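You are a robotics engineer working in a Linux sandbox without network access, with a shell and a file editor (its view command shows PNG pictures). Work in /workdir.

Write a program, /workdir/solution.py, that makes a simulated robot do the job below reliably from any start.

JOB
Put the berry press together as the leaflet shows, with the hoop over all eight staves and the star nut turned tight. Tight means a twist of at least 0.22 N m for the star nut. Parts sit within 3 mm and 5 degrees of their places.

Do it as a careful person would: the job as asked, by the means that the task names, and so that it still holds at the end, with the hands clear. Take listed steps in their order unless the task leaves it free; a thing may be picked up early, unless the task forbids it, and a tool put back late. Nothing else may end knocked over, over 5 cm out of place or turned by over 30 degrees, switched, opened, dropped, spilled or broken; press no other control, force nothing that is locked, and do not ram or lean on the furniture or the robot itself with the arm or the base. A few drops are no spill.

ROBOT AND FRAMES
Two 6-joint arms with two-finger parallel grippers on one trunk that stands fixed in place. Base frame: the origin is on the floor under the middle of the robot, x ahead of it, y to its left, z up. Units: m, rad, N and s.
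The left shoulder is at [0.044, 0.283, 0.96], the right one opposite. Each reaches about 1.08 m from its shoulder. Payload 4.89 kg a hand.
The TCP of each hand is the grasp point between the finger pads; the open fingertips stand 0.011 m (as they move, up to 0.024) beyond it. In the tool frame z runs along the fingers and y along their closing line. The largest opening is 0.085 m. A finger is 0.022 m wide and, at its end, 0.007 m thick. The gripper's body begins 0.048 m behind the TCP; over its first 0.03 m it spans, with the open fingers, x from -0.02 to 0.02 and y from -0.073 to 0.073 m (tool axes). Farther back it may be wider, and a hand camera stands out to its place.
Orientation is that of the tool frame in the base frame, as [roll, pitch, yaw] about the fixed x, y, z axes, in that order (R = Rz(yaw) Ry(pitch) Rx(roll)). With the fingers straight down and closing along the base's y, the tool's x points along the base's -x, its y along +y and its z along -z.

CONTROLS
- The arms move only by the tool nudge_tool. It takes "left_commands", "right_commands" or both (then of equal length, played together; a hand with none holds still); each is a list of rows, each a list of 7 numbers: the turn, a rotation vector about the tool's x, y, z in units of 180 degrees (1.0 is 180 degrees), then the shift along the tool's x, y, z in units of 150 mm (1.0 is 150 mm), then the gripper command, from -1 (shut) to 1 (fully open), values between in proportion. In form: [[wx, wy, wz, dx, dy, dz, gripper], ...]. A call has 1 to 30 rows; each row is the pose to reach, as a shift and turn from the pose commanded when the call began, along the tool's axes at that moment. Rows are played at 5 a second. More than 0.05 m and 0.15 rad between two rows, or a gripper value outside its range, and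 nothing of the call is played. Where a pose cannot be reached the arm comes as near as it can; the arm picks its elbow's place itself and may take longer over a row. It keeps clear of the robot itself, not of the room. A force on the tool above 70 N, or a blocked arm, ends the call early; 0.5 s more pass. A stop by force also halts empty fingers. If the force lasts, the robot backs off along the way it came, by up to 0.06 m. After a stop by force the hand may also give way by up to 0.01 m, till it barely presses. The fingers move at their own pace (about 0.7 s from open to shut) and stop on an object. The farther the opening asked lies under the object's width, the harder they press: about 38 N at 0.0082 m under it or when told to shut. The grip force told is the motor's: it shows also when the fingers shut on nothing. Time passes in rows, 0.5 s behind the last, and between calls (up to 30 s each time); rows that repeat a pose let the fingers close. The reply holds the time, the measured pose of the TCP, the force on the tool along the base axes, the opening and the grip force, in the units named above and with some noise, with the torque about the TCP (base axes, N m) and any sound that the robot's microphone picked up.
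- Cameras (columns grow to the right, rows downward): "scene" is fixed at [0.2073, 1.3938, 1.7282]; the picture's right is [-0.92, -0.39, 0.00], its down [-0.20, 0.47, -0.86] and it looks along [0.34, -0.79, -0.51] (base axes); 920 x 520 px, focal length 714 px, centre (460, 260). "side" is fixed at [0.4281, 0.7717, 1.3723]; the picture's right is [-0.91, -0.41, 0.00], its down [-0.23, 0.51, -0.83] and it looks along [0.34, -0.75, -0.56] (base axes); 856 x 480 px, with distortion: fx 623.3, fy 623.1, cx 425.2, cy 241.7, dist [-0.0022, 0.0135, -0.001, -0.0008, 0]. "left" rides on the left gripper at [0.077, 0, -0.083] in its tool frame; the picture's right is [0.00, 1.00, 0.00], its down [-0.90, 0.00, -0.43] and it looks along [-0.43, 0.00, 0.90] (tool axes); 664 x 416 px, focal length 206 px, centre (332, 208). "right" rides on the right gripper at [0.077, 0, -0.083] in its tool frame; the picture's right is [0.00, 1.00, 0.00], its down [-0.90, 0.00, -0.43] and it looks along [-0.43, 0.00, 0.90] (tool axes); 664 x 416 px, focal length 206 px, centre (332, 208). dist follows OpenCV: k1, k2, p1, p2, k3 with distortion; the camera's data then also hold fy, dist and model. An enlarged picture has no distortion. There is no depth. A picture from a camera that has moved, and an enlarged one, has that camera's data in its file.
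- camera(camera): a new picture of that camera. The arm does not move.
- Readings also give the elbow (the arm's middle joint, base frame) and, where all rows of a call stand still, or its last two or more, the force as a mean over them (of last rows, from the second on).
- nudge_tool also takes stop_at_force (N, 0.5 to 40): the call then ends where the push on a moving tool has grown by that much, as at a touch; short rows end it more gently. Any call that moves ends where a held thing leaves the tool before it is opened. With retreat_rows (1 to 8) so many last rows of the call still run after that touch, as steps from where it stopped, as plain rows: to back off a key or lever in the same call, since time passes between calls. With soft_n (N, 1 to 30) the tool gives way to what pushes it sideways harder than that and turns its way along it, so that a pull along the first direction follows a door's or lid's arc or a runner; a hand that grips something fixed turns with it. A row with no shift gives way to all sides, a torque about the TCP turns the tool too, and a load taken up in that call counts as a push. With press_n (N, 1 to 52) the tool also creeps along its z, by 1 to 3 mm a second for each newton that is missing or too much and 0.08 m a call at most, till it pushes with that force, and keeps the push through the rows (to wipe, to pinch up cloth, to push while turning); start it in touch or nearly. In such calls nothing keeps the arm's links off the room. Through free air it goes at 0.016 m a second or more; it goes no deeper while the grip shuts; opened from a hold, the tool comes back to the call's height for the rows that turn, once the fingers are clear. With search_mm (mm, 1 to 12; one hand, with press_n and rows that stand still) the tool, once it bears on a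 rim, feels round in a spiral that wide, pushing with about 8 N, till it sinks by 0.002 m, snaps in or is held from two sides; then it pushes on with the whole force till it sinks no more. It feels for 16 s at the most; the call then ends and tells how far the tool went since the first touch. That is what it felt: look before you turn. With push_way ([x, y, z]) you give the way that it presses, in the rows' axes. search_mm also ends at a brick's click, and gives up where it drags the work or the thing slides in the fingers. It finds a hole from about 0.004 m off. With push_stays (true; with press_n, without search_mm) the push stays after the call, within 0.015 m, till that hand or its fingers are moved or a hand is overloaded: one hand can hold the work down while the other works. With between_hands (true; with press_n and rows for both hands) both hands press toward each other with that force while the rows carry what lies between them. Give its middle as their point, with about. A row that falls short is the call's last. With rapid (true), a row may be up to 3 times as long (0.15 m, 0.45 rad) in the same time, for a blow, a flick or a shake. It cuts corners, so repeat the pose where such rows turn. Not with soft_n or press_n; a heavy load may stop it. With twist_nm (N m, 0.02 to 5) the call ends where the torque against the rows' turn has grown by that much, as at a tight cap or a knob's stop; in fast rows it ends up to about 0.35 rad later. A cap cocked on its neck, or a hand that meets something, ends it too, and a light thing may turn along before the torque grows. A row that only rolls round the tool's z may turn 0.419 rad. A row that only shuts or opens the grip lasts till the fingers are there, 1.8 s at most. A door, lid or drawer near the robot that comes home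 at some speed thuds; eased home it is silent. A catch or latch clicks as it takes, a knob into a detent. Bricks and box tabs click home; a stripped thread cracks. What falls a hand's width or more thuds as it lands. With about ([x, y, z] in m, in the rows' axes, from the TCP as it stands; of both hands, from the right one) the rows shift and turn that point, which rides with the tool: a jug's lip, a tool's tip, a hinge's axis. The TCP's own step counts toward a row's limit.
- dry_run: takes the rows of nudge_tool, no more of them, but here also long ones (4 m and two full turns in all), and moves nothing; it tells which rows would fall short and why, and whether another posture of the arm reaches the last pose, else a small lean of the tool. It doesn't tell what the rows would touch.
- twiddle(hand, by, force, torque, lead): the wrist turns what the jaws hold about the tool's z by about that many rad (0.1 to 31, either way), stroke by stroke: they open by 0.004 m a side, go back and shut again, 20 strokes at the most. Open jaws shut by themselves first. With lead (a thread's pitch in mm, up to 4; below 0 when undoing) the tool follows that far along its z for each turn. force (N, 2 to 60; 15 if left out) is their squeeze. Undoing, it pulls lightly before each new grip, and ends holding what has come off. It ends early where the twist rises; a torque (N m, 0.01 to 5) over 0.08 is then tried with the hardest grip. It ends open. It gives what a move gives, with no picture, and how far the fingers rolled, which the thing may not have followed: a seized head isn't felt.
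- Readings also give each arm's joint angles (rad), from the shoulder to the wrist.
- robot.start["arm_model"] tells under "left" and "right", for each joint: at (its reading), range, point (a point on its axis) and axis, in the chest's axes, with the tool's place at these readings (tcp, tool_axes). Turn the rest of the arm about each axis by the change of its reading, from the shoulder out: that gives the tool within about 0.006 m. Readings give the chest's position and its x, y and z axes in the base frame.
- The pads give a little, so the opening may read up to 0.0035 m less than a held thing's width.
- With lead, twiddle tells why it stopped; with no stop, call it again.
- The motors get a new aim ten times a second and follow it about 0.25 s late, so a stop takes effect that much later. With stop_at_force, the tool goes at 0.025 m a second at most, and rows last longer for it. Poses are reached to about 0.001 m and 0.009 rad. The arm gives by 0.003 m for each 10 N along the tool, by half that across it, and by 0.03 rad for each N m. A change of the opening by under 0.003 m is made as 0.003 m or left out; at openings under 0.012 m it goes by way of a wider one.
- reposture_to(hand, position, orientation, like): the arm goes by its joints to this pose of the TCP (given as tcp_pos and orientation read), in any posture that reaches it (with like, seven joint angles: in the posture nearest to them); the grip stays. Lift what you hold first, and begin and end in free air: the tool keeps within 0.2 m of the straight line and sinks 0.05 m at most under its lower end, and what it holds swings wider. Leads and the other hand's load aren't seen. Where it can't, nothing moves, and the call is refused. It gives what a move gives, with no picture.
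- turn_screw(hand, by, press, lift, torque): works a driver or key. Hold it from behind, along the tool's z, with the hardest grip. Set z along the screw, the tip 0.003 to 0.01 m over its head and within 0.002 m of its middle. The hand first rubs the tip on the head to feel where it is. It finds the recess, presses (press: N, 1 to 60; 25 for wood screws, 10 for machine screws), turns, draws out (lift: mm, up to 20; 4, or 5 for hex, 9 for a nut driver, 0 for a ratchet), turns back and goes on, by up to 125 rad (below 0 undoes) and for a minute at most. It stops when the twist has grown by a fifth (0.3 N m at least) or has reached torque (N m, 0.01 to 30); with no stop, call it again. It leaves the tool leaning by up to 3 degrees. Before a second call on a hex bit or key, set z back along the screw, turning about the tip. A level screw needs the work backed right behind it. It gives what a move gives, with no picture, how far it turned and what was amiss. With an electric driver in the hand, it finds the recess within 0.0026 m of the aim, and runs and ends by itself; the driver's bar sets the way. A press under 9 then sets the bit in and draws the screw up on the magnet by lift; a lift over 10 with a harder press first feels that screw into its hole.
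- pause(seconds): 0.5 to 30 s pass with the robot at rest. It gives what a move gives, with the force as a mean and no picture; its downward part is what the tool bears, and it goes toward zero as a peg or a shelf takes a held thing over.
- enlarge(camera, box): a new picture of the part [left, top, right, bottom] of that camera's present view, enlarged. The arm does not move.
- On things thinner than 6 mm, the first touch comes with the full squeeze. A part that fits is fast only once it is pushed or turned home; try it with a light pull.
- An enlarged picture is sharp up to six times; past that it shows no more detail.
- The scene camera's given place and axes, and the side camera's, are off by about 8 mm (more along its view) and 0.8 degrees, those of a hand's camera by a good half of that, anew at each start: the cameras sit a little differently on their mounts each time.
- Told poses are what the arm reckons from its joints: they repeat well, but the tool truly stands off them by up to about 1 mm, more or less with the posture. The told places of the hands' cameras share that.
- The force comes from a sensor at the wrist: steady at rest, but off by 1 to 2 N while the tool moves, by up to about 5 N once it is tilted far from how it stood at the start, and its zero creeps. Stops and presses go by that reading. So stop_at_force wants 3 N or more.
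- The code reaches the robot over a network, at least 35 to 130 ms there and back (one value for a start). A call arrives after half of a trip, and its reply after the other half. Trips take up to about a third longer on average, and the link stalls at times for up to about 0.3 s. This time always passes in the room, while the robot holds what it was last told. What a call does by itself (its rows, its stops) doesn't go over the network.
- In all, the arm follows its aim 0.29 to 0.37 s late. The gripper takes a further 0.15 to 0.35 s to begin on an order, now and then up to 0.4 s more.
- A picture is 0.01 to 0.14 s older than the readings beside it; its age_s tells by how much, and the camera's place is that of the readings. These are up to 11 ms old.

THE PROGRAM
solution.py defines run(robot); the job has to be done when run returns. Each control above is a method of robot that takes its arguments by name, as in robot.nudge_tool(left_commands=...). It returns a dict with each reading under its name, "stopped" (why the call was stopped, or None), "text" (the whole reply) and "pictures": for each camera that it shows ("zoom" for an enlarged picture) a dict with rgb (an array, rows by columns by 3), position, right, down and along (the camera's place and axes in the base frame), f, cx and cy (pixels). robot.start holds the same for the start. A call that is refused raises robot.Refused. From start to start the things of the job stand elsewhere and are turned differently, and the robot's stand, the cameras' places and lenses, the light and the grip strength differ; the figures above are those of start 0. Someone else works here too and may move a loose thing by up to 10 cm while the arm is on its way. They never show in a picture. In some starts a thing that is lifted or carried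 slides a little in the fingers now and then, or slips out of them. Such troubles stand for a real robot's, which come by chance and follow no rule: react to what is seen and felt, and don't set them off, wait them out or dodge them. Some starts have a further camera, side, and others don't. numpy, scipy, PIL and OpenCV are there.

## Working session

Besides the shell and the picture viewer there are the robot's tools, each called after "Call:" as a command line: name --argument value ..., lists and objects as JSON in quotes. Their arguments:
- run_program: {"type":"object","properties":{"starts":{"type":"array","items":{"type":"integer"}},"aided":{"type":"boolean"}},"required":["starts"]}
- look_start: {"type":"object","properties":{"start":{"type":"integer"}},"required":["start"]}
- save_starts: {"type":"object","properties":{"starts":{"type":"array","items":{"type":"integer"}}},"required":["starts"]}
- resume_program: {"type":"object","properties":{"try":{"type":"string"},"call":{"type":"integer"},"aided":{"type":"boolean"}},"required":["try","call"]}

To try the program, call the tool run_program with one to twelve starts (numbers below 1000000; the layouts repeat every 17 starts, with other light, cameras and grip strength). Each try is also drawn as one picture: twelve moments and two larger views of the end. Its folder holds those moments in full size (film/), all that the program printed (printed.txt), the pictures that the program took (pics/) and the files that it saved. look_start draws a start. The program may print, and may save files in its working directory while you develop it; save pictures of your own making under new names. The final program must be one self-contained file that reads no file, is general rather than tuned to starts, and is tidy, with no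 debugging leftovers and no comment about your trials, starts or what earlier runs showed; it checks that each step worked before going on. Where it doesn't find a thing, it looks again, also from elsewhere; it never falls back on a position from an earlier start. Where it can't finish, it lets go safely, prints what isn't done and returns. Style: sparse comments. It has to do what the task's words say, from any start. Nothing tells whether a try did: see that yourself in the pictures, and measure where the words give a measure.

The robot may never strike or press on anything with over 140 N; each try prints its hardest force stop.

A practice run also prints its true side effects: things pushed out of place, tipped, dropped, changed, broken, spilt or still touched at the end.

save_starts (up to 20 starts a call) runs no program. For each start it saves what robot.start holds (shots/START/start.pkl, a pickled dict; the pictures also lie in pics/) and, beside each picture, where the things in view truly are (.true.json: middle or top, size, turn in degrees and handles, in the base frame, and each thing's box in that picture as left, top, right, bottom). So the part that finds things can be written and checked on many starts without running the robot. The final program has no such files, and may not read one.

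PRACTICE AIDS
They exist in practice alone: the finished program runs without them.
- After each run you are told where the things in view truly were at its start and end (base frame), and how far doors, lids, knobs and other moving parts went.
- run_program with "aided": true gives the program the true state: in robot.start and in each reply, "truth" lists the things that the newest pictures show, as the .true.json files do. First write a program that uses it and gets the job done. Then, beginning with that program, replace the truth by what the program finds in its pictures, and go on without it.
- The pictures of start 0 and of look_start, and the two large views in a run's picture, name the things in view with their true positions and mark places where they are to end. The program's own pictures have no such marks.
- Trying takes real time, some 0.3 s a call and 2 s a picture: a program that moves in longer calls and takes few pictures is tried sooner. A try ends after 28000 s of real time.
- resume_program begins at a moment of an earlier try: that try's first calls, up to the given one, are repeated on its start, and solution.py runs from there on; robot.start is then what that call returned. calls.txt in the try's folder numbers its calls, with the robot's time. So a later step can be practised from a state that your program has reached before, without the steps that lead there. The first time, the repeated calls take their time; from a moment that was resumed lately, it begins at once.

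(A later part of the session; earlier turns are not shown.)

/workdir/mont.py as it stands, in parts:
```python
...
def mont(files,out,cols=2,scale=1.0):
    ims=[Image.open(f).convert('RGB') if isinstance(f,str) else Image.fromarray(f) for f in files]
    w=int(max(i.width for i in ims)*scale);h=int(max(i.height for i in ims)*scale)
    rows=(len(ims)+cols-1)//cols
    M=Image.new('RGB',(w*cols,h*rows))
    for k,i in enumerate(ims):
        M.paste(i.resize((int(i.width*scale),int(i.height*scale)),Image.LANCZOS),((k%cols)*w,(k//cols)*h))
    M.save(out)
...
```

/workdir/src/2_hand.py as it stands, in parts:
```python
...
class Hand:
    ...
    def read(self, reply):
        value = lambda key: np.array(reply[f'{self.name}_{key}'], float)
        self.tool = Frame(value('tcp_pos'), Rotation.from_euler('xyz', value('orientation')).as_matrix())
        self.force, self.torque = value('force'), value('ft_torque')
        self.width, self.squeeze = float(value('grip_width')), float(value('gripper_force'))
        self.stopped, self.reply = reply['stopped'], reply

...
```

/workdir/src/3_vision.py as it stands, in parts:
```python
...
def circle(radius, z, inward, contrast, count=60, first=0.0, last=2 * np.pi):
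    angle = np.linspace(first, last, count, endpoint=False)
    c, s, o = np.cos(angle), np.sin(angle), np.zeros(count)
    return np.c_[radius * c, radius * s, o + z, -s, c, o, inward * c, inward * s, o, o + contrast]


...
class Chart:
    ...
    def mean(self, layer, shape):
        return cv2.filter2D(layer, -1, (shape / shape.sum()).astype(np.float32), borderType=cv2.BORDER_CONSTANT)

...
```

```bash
    def peaks(self, score, least, apart, most=4):
        found, score = [], cv2.GaussianBlur(score, (0, 0), 0.8)
        while len(found) < most and score.max() > least:
            at = np.unravel_index(score.argmax(), score.shape)
            near = np.hypot(self.x - self.x[at], self.y - self.y[at]) < apart
            top = near & (score > score[at] - 0.02)
            found.append((float(score[at]), self.x[top].mean(), self.y[top].mean()))
            score[near] = 0
        return found


E
cat > src/4_parts.py <<'E'
# ------------------------------------------------------------------ the parts

PAN_FLOOR, SOCKET_TOP, SPINDLE_TOP = 0.040, 0.058, 0.198
SOCKET_RADIUS = 0.0559
STAVE = np.array([0.008, 0.036, 0.090])
RACK_FLOOR, RACK_TOP = 0.005, 0.023


def pan_edges():
    """The rim and the tops of the socket walls. The spout points along -x."""
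    z = SOCKET_TOP
    socket = [segment([0.0641, -0.021, z], [0.0641, 0.021, z], [-1, 0, 0], BRIGHTER, 10),
              segment([0.0601, -0.018, z], [0.0601, 0.018, z], [1, 0, 0], BRIGHTER, 10),
              segment([0.0516, -0.013, z], [0.0516, 0.013, z], [-1, 0, 0], BRIGHTER, 7),
              segment([0.0485, -0.013, z], [0.0485, 0.013, z], [1, 0, 0], BRIGHTER, 7)]
    for s in (-1, 1):
        socket += [segment([0.054, s * 0.02125, z], [0.064, s * 0.02125, z], [0, -s, 0], BRIGHTER, 3),
                   segment([0.051, s * 0.01815, z], [0.060, s * 0.01815, z], [0, s, 0], BRIGHTER, 3)]
    sockets = [placed(np.vstack(socket), upright([0, 0, 0], k * np.pi / 4)) for k in range(8)]
    arc = (120, -165 * DEG, 165 * DEG)
    return np.vstack([circle(0.0895, 0.0542, -1, REDDER, *arc), circle(0.0864, 0.0542, 1, BRIGHTER, *arc), *sockets])


PAN_EDGES = pan_edges()


def stave_edges(eye):
    """The edges of a stave that show from this point. Its origin is the middle of its foot."""
    half, middle, edges = STAVE / 2, STAVE[2] / 2 * UP, []
    for k in range(3):
        i, j = (k + 1) % 3, (k + 2) % 3
        for a, b in itertools.product((-1, 1), repeat=2):
            if a * (eye - middle)[i] > half[i] or b * (eye - middle)[j] > half[j]:
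                offset, along = np.zeros(3), np.eye(3)[k] * half[k]
                offset[[i, j]] = a * (half[i] - 0.00025), b * (half[j] - 0.00025)
                edges.append(segment(middle + offset - along, middle + offset + along, -offset, ANY, (7, 14, 24)[k]))
    return np.vstack(edges)


class Disc:
    """A kind of round part. Its origin is the middle of its underside.

    tiers: (radius, bottom, top) from below; face: (inner, outer, height) of its widest top face;
    hold: (distance from the axis, height, width) of the pinch.
    """

    def __init__(self, name, colour, tiers, bore, face, hold, lean, count=1):
        self.name, self.colour, self.count = name, colour, count
        self.tiers, self.face = np.array(tiers) * MM, np.array(face) * MM
        self.bore, self.lean = bore * MM, lean * DEG
        self.offset, self.level, self.width = np.array(hold) * MM
        self.radius, self.height = self.tiers[:, 0].max(), self.tiers[-1, 2]

    def edges(self, eye):
        way = np.arctan2(eye[1], eye[0])
        edges = [circle(self.bore, self.height, 1, ANY, 30 if self.bore < 0.02 else 70)]
        for radius, bottom, top in self.tiers:
            edges.append(circle(radius - 0.0002, top, -1, ANY, 70 if radius > 0.016 else 36))
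            if np.hypot(*eye[:2]) > 1.5 * radius and top - bottom > 0.005:
                tangent = np.arccos(radius / np.hypot(*eye[:2]))
                edges.append(circle(radius - 0.0002, bottom, -1, ANY, 16, way - 0.8 * tangent, way + 0.8 * tangent))
                for normal in (heading(way - tangent), heading(way + tangent)):
                    edges.append(segment(radius * normal + bottom * UP, radius * normal + top * UP, -normal, ANY,
                                         int((top - bottom) / 0.003)))
        return np.vstack(edges)

    def outline(self, frame):
        return frame.out(np.vstack([circle(r + 0.004, z, 1, ANY, 12)[:, :3]
                                    for r, *levels in self.tiers for z in levels]))

    def blocks(self, frame):
        return [Block(*frame.p[:2], frame.p[2] + top, radius) for radius, _, top in self.tiers]

    def balls(self):
        balls = []
        for radius, bottom, top in self.tiers:
            size = max(min(top - bottom, radius) / 2, 0.003)
            for z in np.linspace(bottom + size, top - size, max(1, int((top - bottom) / size / 2))):
                rim = circle(radius - size, z, 1, ANY, 8 + int(radius / 0.004))[:, :3]
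                balls += [(*p, size) for p in rim]
        return np.array(balls)

    def spots(self, chart, table):
        """Where the chart shows something like this part standing on the table."""
        inner, outer, z = self.face
        own, known = chart.layer(self.colour, table + z), chart.layer(None, table + z)
        face = chart.ring(own, inner, outer - 0.001)
        around = (outer + 0.002, outer + 0.022)
        bare = chart.ring(chart.layer('table', table + z), *around) / (chart.ring(known, *around) + 0.05)
        score = (face - chart.ring(own, outer + 0.002, outer + 0.009)) * (bare / 0.4).clip(0, 1)
        if self.bore > 0.02:
            score *= 1 - chart.ring(own, 0, inner - 0.005)
        return [(s, np.array([x, y, table])) for s, x, y in chart.peaks(score, 0.4, 1.5 * outer)]


DRAIN = Disc('drain plate', 'pale', [(47, 0, 3), (11.3, 3, 21.5)], 6.5, (14, 47, 3), (0, 20, 22), 40)
HOOP = Disc('hoop', 'pale', [(69.3, 0, 20)], 50.3, (51, 69, 20), (59.2, 16.5, 20), 30)
PLATE = Disc('pressing plate', 'red', [(47, 0, 10), (14, 10, 62)], 6.5, (0, 47, 10), (0, 55, 28), 30)
BLOCK = Disc('oak block', 'wood', [(25, 0, 20)], 6.5, (8, 25, 20), (0, 16.5, 50), 30, count=2)
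COLLAR = Disc('thrust collar', 'brass', [(17, 0, 16)], 6.5, (8, 17, 16), (0, 16, 34), 25)
NUT = Disc('star nut', 'black', [(12, 0, 12), (26, 12, 24)], 6.8, (8, 25, 24), (0, 21, 52), 25)
DISCS = (DRAIN, HOOP, PLATE, BLOCK, COLLAR, NUT)


def pan_spots(chart, table):
    red = chart.layer('red', table + 0.054)
    score = chart.ring(red, 0.02, 0.088) - chart.ring(red, 0.092, 0.105)
    return [(s, np.array([x, y, table])) for s, x, y in chart.peaks(score, 0.5, 0.15, 1)]


E
cat > /tmp/d.py <<'E'
import pickle,json,glob,os,time,sys
exec(''.join(open(f).read() for f in sorted(glob.glob('/workdir/src/[1-4]*.py'))))
class Rb: pass
NM={'hoop':'basket hoop'}
import collections
S=collections.defaultdict(list)
t0=time.time()
for s in sorted(os.listdir('shots'),key=int):
    r=Rb(); r.start=pickle.load(open(f'shots/{s}/start.pkl','rb'))
    T=[t for f in glob.glob(f'shots/{s}/pics/*.true.json') for t in json.load(open(f))['things']]
    for h in('left','right'):
        H=Hand(r,h); v=View(r.start['pictures'][h],H); c=Chart(v,v.camera.p+[.15,0,0],.55)
        for d in DISCS:
            tr=[np.array(t['centre'][:2]) for t in T if t['name']==NM.get(d.name,d.name)]
            for sc,p in d.spots(c,.74):
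                e=min([norm(p[:2]-t) for t in tr]+[9])
                if e>.025: print(s,h,d.name,'false',round(sc,2),p.round(3))
                else: S[d.name].append((sc,e*1e3))
        tr=[np.array(t['centre'][:2])+[.0115,0] for t in T if t['name']=='press pan']
        best=max([q for z in np.arange(.66,.83,.02) for q in pan_spots(c,z)],key=lambda q:q[0],default=None)
        if best and tr: S['pan'].append((best[0],norm(best[1][:2]-tr[0])*1e3)); S['panz'].append((best[1][2],0))
for k,v in S.items(): print(k,len(v),np.percentile(v,[0,10,50,90,100],axis=0).T.round(2).tolist())
print(time.time()-t0)
E
python3 /tmp/d.py
```

```text
0 left drain plate false 0.46 [1.022 0.152 0.74 ]
0 left drain plate false 0.44 [0.502 0.73  0.74 ]
0 left drain plate false 0.44 [ 0.499 -0.284  0.74 ]
0 left pressing plate false 0.46 [ 0.789 -0.038  0.74 ]
0 left pressing plate false 0.42 [0.835 0.089 0.74 ]
0 left oak block false 0.67 [0.853 0.217 0.74 ]
0 left oak block false 0.64 [0.856 0.301 0.74 ]
0 left oak block false 0.5 [0.81  0.298 0.74 ]
0 right drain plate false 0.43 [ 1.012 -0.031  0.74 ]
0 right drain plate false 0.42 [0.683 0.231 0.74 ]
0 right pressing plate false 0.53 [0.717 0.064 0.74 ]
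1 left drain plate false 0.49 [0.941 0.121 0.74 ]
1 left pressing plate false 0.45 [ 0.751 -0.037  0.74 ]
1 left oak block false 0.66 [0.798 0.219 0.74 ]
1 left oak block false 0.63 [0.795 0.301 0.74 ]
1 left oak block false 0.61 [ 0.557 -0.26   0.74 ]
1 right drain plate false 0.45 [ 0.994 -0.236  0.74 ]
1 right drain plate false 0.43 [ 0.45  -0.635  0.74 ]
1 right pressing plate false 0.46 [0.791 0.019 0.74 ]
1 right oak block false 0.41 [0.807 0.286 0.74 ]
2 left drain plate false 0.59 [1.162 0.126 0.74 ]
2 left pressing plate false 0.51 [ 0.853 -0.075  0.74 ]
2 left pressing plate false 0.43 [ 0.808 -0.007  0.74 ]
2 left oak block false 0.65 [0.977 0.235 0.74 ]
2 left oak block false 0.62 [0.976 0.153 0.74 ]
2 left oak block false 0.48 [0.928 0.157 0.74 ]
2 left star nut false 0.52 [0.816 0.782 0.74 ]
2 left star nut false 0.42 [0.821 0.418 0.74 ]
2 left star nut false 0.42 [1.044 0.495 0.74 ]
2 right drain plate false 0.52 [0.787 0.187 0.74 ]
2 right drain plate false 0.46 [ 0.948 -0.828  0.74 ]
2 right drain plate false 0.44 [0.607 0.183 0.74 ]
2 right oak block false 0.42 [0.936 0.203 0.74 ]
3 left drain plate false 0.43 [0.576 0.326 0.74 ]
3 left drain plate false 0.42 [0.53  0.992 0.74 ]
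3 left drain plate false 0.4 [1.012 0.291 0.74 ]
3 left pressing plate false 0.41 [0.743 0.056 0.74 ]
3 left pressing plate false 0.41 [0.65  0.025 0.74 ]
3 left oak block false 0.56 [0.731 0.366 0.74 ]
3 left oak block false 0.48 [0.732 0.281 0.74 ]
3 right drain plate false 0.49 [0.394 0.336 0.74 ]
3 right drain plate false 0.48 [ 0.394 -0.528  0.74 ]
3 right drain plate false 0.43 [ 0.99  -0.073  0.74 ]
3 right drain plate false 0.41 [0.579 0.339 0.74 ]
3 right oak block false 0.48 [0.573 0.425 0.74 ]
4 left oak block false 0.48 [0.804 0.114 0.74 ]
4 left star nut false 0.52 [0.473 0.002 0.74 ]
4 right drain plate false 0.46 [ 1.123 -0.259  0.74 ]
4 right drain plate false 0.42 [ 0.948 -0.218  0.74 ]
4 right drain plate false 0.41 [0.631 0.176 0.74 ]
4 right pressing plate false 0.48 [ 0.816 -0.004  0.74 ]
4 right oak block false 0.45 [0.809 0.22  0.74 ]
4 right oak block false 0.43 [0.815 0.311 0.74 ]
5 left pressing plate false 0.54 [ 0.796 -0.035  0.74 ]
5 left oak block false 0.67 [0.869 0.306 0.74 ]
5 left oak block false 0.66 [0.871 0.221 0.74 ]
5 left oak block false 0.51 [0.818 0.221 0.74 ]
5 left thrust collar false 0.49 [ 0.815 -0.232  0.74 ]
5 left star nut false 0.8 [ 0.663 -0.283  0.74 ]
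5 right drain plate false 0.47 [ 1.084 -0.244  0.74 ]
5 right drain plate false 0.46 [0.508 0.277 0.74 ]
5 right drain plate false 0.4 [ 1.24  -0.267  0.74 ]
5 right pressing plate false 0.41 [0.862 0.101 0.74 ]
6 left oak block false 0.67 [0.938 0.256 0.74 ]
6 left oak block false 0.65 [0.939 0.34  0.74 ]
6 left oak block false 0.49 [0.891 0.258 0.74 ]
6 left thrust collar false 0.77 [ 0.643 -0.201  0.74 ]
6 right drain plate false 0.43 [0.727 0.273 0.74 ]
6 right star nut false 0.42 [ 0.549 -0.321  0.74 ]
7 left pressing plate false 0.42 [0.714 0.041 0.74 ]
7 left oak block false 0.65 [0.861 0.223 0.74 ]
7 left oak block false 0.63 [0.86  0.304 0.74 ]
7 left oak block false 0.52 [0.812 0.299 0.74 ]
7 right drain plate false 0.47 [0.96  0.189 0.74 ]
8 left drain plate false 0.53 [ 0.511 -0.039  0.74 ]
8 left drain plate false 0.49 [0.898 0.832 0.74 ]
8 left drain plate false 0.46 [0.975 0.26  0.74 ]
8 left pressing plate false 0.41 [ 0.856 -0.074  0.74 ]
8 left oak block false 0.66 [ 0.634 -0.207  0.74 ]
8 left oak block false 0.6 [0.838 0.224 0.74 ]
8 left oak block false 0.53 [0.838 0.143 0.74 ]
8 left star nut false 0.48 [ 0.523 -0.078  0.74 ]
8 right drain plate false 0.48 [0.684 0.179 0.74 ]
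8 right pressing plate false 0.48 [ 0.837 -0.033  0.74 ]
8 right pressing plate false 0.44 [ 0.747 -0.044  0.74 ]
8 right oak block false 0.41 [0.775 0.347 0.74 ]
9 left drain plate false 0.58 [0.466 0.767 0.74 ]
9 left drain plate false 0.52 [1.123 0.501 0.74 ]
9 left drain plate false 0.46 [1.125 0.071 0.74 ]
9 left oak block false 0.49 [0.615 0.178 0.74 ]
9 right drain plate false 0.45 [ 1.134 -0.505  0.74 ]
9 right oak block false 0.44 [0.631 0.224 0.74 ]
10 right drain plate false 0.48 [0.783 0.223 0.74 ]
10 right pressing plate false 0.48 [0.818 0.076 0.74 ]
10 right star nut false 0.41 [0.611 0.234 0.74 ]
11 left drain plate false 0.56 [ 1.097 -0.012  0.74 ]
11 left pressing plate false 0.42 [ 0.751 -0.012  0.74 ]
11 left oak block false 0.65 [0.859 0.182 0.74 ]
11 left oak block false 0.63 [0.859 0.099 0.74 ]
11 left oak block false 0.49 [0.689 0.099 0.74 ]
11 left star nut false 0.63 [0.765 0.739 0.74 ]
11 left star nut false 0.58 [0.594 0.74  0.74 ]
11 left star nut false 0.44 [0.649 0.74  0.74 ]
11 left star nut false 0.44 [0.699 0.74  0.74 ]
11 right drain plate false 0.43 [ 0.971 -0.354  0.74 ]
11 right drain plate false 0.4 [ 1.166 -0.419  0.74 ]
11 right oak block false 0.44 [0.859 0.289 0.74 ]
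12 left drain plate false 0.51 [0.902 0.9   0.74 ]
12 left drain plate false 0.48 [ 0.554 -0.121  0.74 ]
12 left drain plate false 0.44 [1.151 0.302 0.74 ]
12 left oak block false 0.63 [0.915 0.275 0.74 ]
12 left oak block false 0.47 [0.739 0.199 0.74 ]
12 left star nut false 0.46 [ 0.566 -0.038  0.74 ]
12 right drain plate false 0.44 [0.733 0.221 0.74 ]
12 right pressing plate false 0.52 [0.763 0.058 0.74 ]
13 left drain plate false 0.55 [1.093 0.293 0.74 ]
13 left pressing plate false 0.49 [0.895 0.083 0.74 ]
13 left pressing plate false 0.43 [0.796 0.097 0.74 ]
13 left oak block false 0.65 [0.936 0.296 0.74 ]
13 left oak block false 0.49 [0.891 0.295 0.74 ]
13 left star nut false 0.48 [0.557 0.788 0.74 ]
13 left star nut false 0.46 [ 0.56  -0.264  0.74 ]
13 left star nut false 0.41 [0.559 0.185 0.74 ]
13 right drain plate false 0.55 [ 1.12  -0.046  0.74 ]
13 right drain plate false 0.46 [0.737 0.229 0.74 ]
13 right pressing plate false 0.42 [0.763 0.07  0.74 ]
13 right pressing plate false 0.41 [0.814 0.13  0.74 ]
14 left pressing plate false 0.55 [0.779 0.073 0.74 ]
14 left pressing plate false 0.4 [ 0.801 -0.039  0.74 ]
14 left oak block false 0.65 [0.937 0.272 0.74 ]
14 left oak block false 0.63 [0.937 0.185 0.74 ]
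14 left oak block false 0.46 [0.722 0.21  0.74 ]
14 left thrust collar false 0.49 [ 0.717 -0.148  0.74 ]
14 right drain plate false 0.44 [ 1.103 -0.241  0.74 ]
15 left drain plate false 0.52 [0.898 0.92  0.74 ]
15 left drain plate false 0.45 [ 0.555 -0.113  0.74 ]
15 left oak block false 0.63 [0.91  0.329 0.74 ]
15 left oak block false 0.62 [0.911 0.246 0.74 ]
15 left oak block false 0.44 [0.741 0.249 0.74 ]
15 right drain plate false 0.61 [ 1.102 -0.155  0.74 ]
15 right drain plate false 0.41 [0.735 0.278 0.74 ]
15 right pressing plate false 0.48 [0.803 0.172 0.74 ]
16 left drain plate false 0.44 [ 0.496 -0.147  0.74 ]
16 left drain plate false 0.43 [1.036 0.16  0.74 ]
16 left oak block false 0.62 [0.857 0.217 0.74 ]
16 left oak block false 0.51 [0.801 0.132 0.74 ]
16 left oak block false 0.44 [0.679 0.141 0.74 ]
16 left star nut false 0.46 [ 0.516 -0.068  0.74 ]
16 right drain plate false 0.46 [ 1.041 -0.191  0.74 ]
16 right drain plate false 0.44 [0.683 0.176 0.74 ]
16 right oak block false 0.43 [0.68 0.25 0.74]
17 left drain plate false 0.45 [1.041 0.153 0.74 ]
17 left drain plate false 0.43 [0.517 0.747 0.74 ]
17 left pressing plate false 0.45 [ 0.817 -0.043  0.74 ]
17 left oak block false 0.67 [0.864 0.216 0.74 ]
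17 left oak block false 0.64 [0.862 0.299 0.74 ]
17 left oak block false 0.63 [0.69  0.298 0.74 ]
17 right drain plate false 0.43 [ 1.232 -0.194  0.74 ]
17 right drain plate false 0.43 [0.674 0.233 0.74 ]
17 right drain plate false 0.42 [0.503 0.278 0.74 ]
17 right oak block false 0.41 [0.67  0.295 0.74 ]
18 left pressing plate false 0.47 [0.67  0.045 0.74 ]
18 left pressing plate false 0.44 [ 0.713 -0.016  0.74 ]
18 left oak block false 0.67 [0.825 0.302 0.74 ]
18 left oak block false 0.66 [0.826 0.217 0.74 ]
18 right drain plate false 0.46 [0.629 0.235 0.74 ]
18 right drain plate false 0.44 [ 1.011 -0.24   0.74 ]
18 right drain plate false 0.41 [ 1.13  -0.276  0.74 ]
18 right pressing plate false 0.48 [0.812 0.049 0.74 ]
18 right oak block false 0.43 [0.807 0.28  0.74 ]
19 left drain plate false 0.46 [ 0.599 -0.106  0.74 ]
19 left pressing plate false 0.4 [ 0.858 -0.086  0.74 ]
19 left oak block false 0.62 [0.981 0.215 0.74 ]
19 left oak block false 0.54 [0.808 0.143 0.74 ]
19 right drain plate false 0.56 [ 1.072 -0.201  0.74 ]
19 right drain plate false 0.45 [ 0.588 -0.669  0.74 ]
19 right drain plate false 0.42 [0.792 0.185 0.74 ]
19 right pressing plate false 0.46 [0.991 0.018 0.74 ]
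19 right pressing plate false 0.45 [ 0.84  -0.032  0.74 ]
19 right oak block false 0.46 [0.833 0.363 0.74 ]
20 left drain plate false 0.6 [0.542 0.964 0.74 ]
20 left drain plate false 0.56 [1.012 0.289 0.74 ]
20 left drain plate false 0.51 [1.224 0.682 0.74 ]
20 left pressing plate false 0.41 [0.65  0.056 0.74 ]
20 left pressing plate false 0.4 [0.743 0.086 0.74 ]
20 left oak block false 0.69 [0.725 0.381 0.74 ]
20 left oak block false 0.55 [0.724 0.305 0.74 ]
20 left oak block false 0.42 [0.673 0.298 0.74 ]
20 right drain plate false 0.52 [ 0.409 -0.401  0.74 ]
20 right drain plate false 0.45 [ 0.41  -0.553  0.74 ]
20 right drain plate false 0.43 [0.409 0.277 0.74 ]
20 right drain plate false 0.41 [0.575 0.338 0.74 ]
20 right pressing plate false 0.41 [0.759 0.223 0.74 ]
21 left pressing plate false 0.41 [ 0.775 -0.086  0.74 ]
21 left oak block false 0.61 [0.763 0.229 0.74 ]
21 left oak block false 0.44 [0.762 0.148 0.74 ]
21 left star nut false 0.56 [0.646 0.796 0.74 ]
21 right drain plate false 0.45 [0.456 0.311 0.74 ]
21 right drain plate false 0.44 [ 0.458 -0.703  0.74 ]
21 right drain plate false 0.43 [ 1.175 -0.239  0.74 ]
21 right drain plate false 0.42 [0.632 0.185 0.74 ]
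21 right oak block false 0.56 [0.809 0.331 0.74 ]
21 right oak block false 0.46 [0.633 0.262 0.74 ]
26 left drain plate false 0.54 [0.845 0.054 0.74 ]
26 left drain plate false 0.5 [ 0.777 -0.161  0.74 ]
26 left drain plate false 0.47 [ 0.757 -0.297  0.74 ]
26 left pressing plate false 0.42 [ 0.651 -0.102  0.74 ]
26 left oak block false 0.8 [0.628 0.198 0.74 ]
26 left oak block false 0.78 [0.628 0.117 0.74 ]
26 left oak block false 0.48 [0.574 0.113 0.74 ]
26 right drain plate false 0.42 [ 0.75  -0.275  0.74 ]
26 right pressing plate false 0.42 [0.638 0.015 0.74 ]
26 right oak block false 0.41 [0.621 0.22  0.74 ]
34 left drain plate false 0.49 [1.02  0.153 0.74 ]
34 left drain plate false 0.4 [0.68  0.281 0.74 ]
34 left pressing plate false 0.48 [0.862 0.057 0.74 ]
34 left pressing plate false 0.44 [0.738 0.086 0.74 ]
34 left oak block false 0.68 [0.874 0.308 0.74 ]
34 left oak block false 0.65 [0.87  0.221 0.74 ]
34 left oak block false 0.48 [0.824 0.222 0.74 ]
34 right drain plate false 0.42 [0.685 0.226 0.74 ]
34 right pressing plate false 0.52 [0.714 0.056 0.74 ]
34 right star nut false 0.4 [ 0.766 -0.024  0.74 ]
43 left drain plate false 0.53 [ 0.748 -0.29   0.74 ]
43 left pressing plate false 0.42 [ 0.632 -0.12   0.74 ]
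43 left oak block false 0.52 [0.622 0.186 0.74 ]
43 left oak block false 0.47 [0.62  0.108 0.74 ]
43 left oak block false 0.43 [0.46  0.187 0.74 ]
43 right drain plate false 0.46 [ 0.752 -0.281  0.74 ]
43 right drain plate false 0.41 [0.475 0.184 0.74 ]
43 right pressing plate false 0.42 [ 0.65 -0.03  0.74]
43 right star nut false 0.57 [ 0.326 -0.454  0.74 ]
43 right star nut false 0.54 [ 0.323 -0.045  0.74 ]
43 right star nut false 0.42 [ 0.326 -0.353  0.74 ]
1000 left pressing plate false 0.43 [ 0.793 -0.025  0.74 ]
1000 left oak block false 0.66 [0.929 0.292 0.74 ]
1000 left oak block false 0.65 [0.929 0.207 0.74 ]
1000 left oak block false 0.58 [ 0.65  -0.252  0.74 ]
1000 left star nut false 0.6 [ 0.774 -0.251  0.74 ]
1000 right drain plate false 0.44 [ 1.081 -0.243  0.74 ]
1000 right pressing plate false 0.44 [0.755 0.063 0.74 ]
1000 right pressing plate false 0.43 [0.805 0.122 0.74 ]
1000 right star nut false 0.46 [ 0.556 -0.402  0.74 ]
1001 left drain plate false 0.72 [0.871 0.93  0.74 ]
1001 left drain plate false 0.42 [0.726 0.275 0.74 ]
1001 left pressing plate false 0.46 [0.783 0.135 0.74 ]
1001 left oak block false 0.62 [0.912 0.326 0.74 ]
1001 left oak block false 0.47 [0.91  0.246 0.74 ]
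1001 right drain plate false 0.43 [0.726 0.269 0.74 ]
1001 right drain plate false 0.42 [ 1.088 -0.152  0.74 ]
1001 right pressing plate false 0.47 [0.8   0.169 0.74 ]
1001 right pressing plate false 0.45 [0.752 0.108 0.74 ]
1002 left drain plate false 0.42 [1.018 0.147 0.74 ]
1002 left oak block false 0.65 [0.861 0.248 0.74 ]
1002 left oak block false 0.65 [0.862 0.164 0.74 ]
1002 right drain plate false 0.41 [ 1.047 -0.194  0.74 ]
1002 right pressing plate false 0.44 [ 0.802 -0.045  0.74 ]
1002 right pressing plate false 0.4 [0.708 0.012 0.74 ]
1002 right oak block false 0.42 [0.761 0.327 0.74 ]
1002 right star nut false 0.42 [ 0.513 -0.439  0.74 ]
1003 left drain plate false 0.55 [1.037 0.169 0.74 ]
1003 left drain plate false 0.44 [ 0.507 -0.177  0.74 ]
1003 left pressing plate false 0.41 [ 0.792 -0.052  0.74 ]
1003 left oak block false 0.64 [0.851 0.29  0.74 ]
1003 left oak block false 0.6 [0.851 0.207 0.74 ]
1003 left oak block false 0.57 [0.68  0.213 0.74 ]
1003 left star nut false 0.56 [0.91  0.855 0.74 ]
1003 left star nut false 0.46 [0.812 0.855 0.74 ]
1003 left star nut false 0.46 [ 0.522 -0.076  0.74 ]
1003 left star nut false 0.45 [0.613 0.853 0.74 ]
1003 right drain plate false 0.44 [1.028 0.009 0.74 ]
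1003 right pressing plate false 0.49 [0.76  0.125 0.74 ]
1003 right pressing plate false 0.46 [0.715 0.067 0.74 ]
5004 left drain plate false 0.44 [1.08  0.332 0.74 ]
5004 left drain plate false 0.41 [0.728 0.277 0.74 ]
5004 left drain plate false 0.41 [0.852 0.9   0.74 ]
5004 left pressing plate false 0.54 [0.842 0.009 0.74 ]
5004 left pressing plate false 0.43 [0.767 0.117 0.74 ]
5004 left oak block false 0.66 [0.911 0.334 0.74 ]
5004 left oak block false 0.62 [0.912 0.251 0.74 ]
5004 left oak block false 0.5 [0.865 0.256 0.74 ]
5004 left star nut false 0.52 [1.153 0.491 0.74 ]
5004 left star nut false 0.45 [0.564 0.008 0.74 ]
5004 right drain plate false 0.41 [0.732 0.281 0.74 ]
5004 right drain plate false 0.4 [ 1.106 -0.008  0.74 ]
5005 right drain plate false 0.43 [0.682 0.223 0.74 ]
5005 right pressing plate false 0.45 [0.715 0.056 0.74 ]
31337 left star nut false 0.41 [0.534 0.131 0.74 ]
31337 right drain plate false 0.51 [ 1.111 -0.006  0.74 ]
31337 right drain plate false 0.47 [0.74 0.28 0.74]
31337 right pressing plate false 0.46 [0.805 0.173 0.74 ]
31337 right pressing plate false 0.4 [0.762 0.112 0.74 ]
77777 left drain plate false 0.48 [1.183 0.125 0.74 ]
77777 left drain plate false 0.41 [ 0.598 -0.23   0.74 ]
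77777 left pressing plate false 0.46 [0.839 0.03  0.74 ]
77777 left oak block false 0.66 [0.964 0.234 0.74 ]
77777 left oak block false 0.62 [0.964 0.15  0.74 ]
77777 left oak block false 0.43 [0.922 0.236 0.74 ]
77777 right drain plate false 0.45 [ 1.093 -0.207  0.74 ]
77777 right drain plate false 0.45 [0.804 0.185 0.74 ]
123456 left drain plate false 0.43 [0.783 0.181 0.74 ]
123456 left oak block false 0.8 [ 0.698 -0.221  0.74 ]
123456 left oak block false 0.62 [0.985 0.15  0.74 ]
123456 left oak block false 0.62 [0.985 0.23  0.74 ]
123456 left oak block false 0.47 [0.939 0.233 0.74 ]
123456 left star nut false 0.52 [0.601 0.438 0.74 ]
123456 right drain plate false 0.54 [ 1.082 -0.198  0.74 ]
123456 right drain plate false 0.46 [0.79  0.189 0.74 ]
123456 right drain plate false 0.43 [ 0.597 -0.733  0.74 ]
424242 left drain plate false 0.41 [1.08  0.291 0.74 ]
424242 left oak block false 0.66 [0.868 0.223 0.74 ]
424242 left oak block false 0.65 [0.866 0.304 0.74 ]
424242 left oak block false 0.52 [0.817 0.303 0.74 ]
424242 right drain plate false 0.47 [0.678 0.234 0.74 ]
424242 right pressing plate false 0.52 [0.71  0.066 0.74 ]
500001 left drain plate false 0.57 [1.047 0.113 0.74 ]
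500001 left pressing plate false 0.45 [0.77  0.018 0.74 ]
500001 left oak block false 0.66 [0.944 0.281 0.74 ]
500001 left oak block false 0.64 [0.946 0.197 0.74 ]
500001 left oak block false 0.5 [0.895 0.281 0.74 ]
500001 left star nut false 0.5 [ 0.563 -0.196  0.74 ]
500001 right pressing plate false 0.53 [0.764 0.059 0.74 ]
999999 left oak block false 0.65 [0.883 0.169 0.74 ]
999999 left oak block false 0.64 [0.882 0.254 0.74 ]
999999 left oak block false 0.6 [ 0.701 -0.326  0.74 ]
999999 left star nut false 0.46 [ 0.517 -0.106  0.74 ]
999999 right drain plate false 0.46 [0.684 0.184 0.74 ]
999999 right drain plate false 0.44 [ 0.502 -0.672  0.74 ]
999999 right pressing plate false 0.47 [ 0.752 -0.04   0.74 ]
999999 right pressing plate false 0.47 [ 0.855 -0.02   0.74 ]
drain plate 45 [[0.49, 0.82, 0.92, 0.95, 0.96], [1.02, 2.1, 4.89, 9.8, 17.5]]
hoop 56 [[0.41, 0.58, 0.86, 0.92, 0.95], [0.91, 1.96, 5.36, 10.08, 18.01]]
pressing plate 35 [[0.55, 0.67, 0.81, 0.94, 0.97], [1.05, 3.43, 7.58, 14.0, 22.08]]
oak block 100 [[0.56, 0.71, 0.86, 0.95, 0.96], [0.32, 1.73, 4.76, 13.1, 24.44]]
star nut 42 [[0.66, 0.84, 0.93, 0.95, 0.95], [0.56, 0.99, 5.76, 12.54, 21.93]]
pan 35 [[0.52, 0.56, 0.82, 0.88, 0.88], [2.92, 16.47, 43.52, 61.94, 78.65]]
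panz 35 [[0.66, 0.76, 0.76, 0.78, 0.8], [0.0, 0.0, 0.0, 0.0, 0.0]]
thrust collar 45 [[0.66, 0.71, 0.89, 0.93, 0.96], [0.82, 1.78, 6.23, 13.53, 21.65]]
76.90309119224548
```

```bash
cd /workdir; cat > /tmp/d.py <<'E'
import pickle,json,glob,os,time,sys
exec(''.join(open(f).read() for f in sorted(glob.glob('/workdir/src/[1-4]*.py'))))
sys.path.insert(0,'/workdir'); from mont import mont
ims=[]
for s in (0,1,2,3,4,5,6,8,10,11,12,16):
    st=pickle.load(open(f'shots/{s}/start.pkl','rb'))
    T={tuple(t['centre']):t for f in glob.glob(f'shots/{s}/pics/*.true.json') for t in json.load(open(f))['things'] if t['name']=='oak stave'}
    pan=np.mean(list(T),0)+[.0305,-.205,0]
    p=st['pictures']['scene']
    x,y=np.meshgrid(np.arange(.5,-.25,-.0025),np.arange(.55,-.55,-.0025),indexing='ij')
    X=np.stack([x+pan[0],y+pan[1],x*0+.74],-1)-p['position']
    im=cv2.remap(p['rgb'],(X@p['right']/(X@p['along'])*p['f']+p['cx']).astype('f'),(X@p['down']/(X@p['along'])*p['f']+p['cy']).astype('f'),1)
    for a in range(0,300,40):
        for b in range(20,440,40): cv2.circle(im,(b,a),1,(255,255,0),-1)
    ims.append(im)
mont(ims,'/tmp/a.png',4,1)
E
python3 /tmp/d.py
```

```text
(no output)
```

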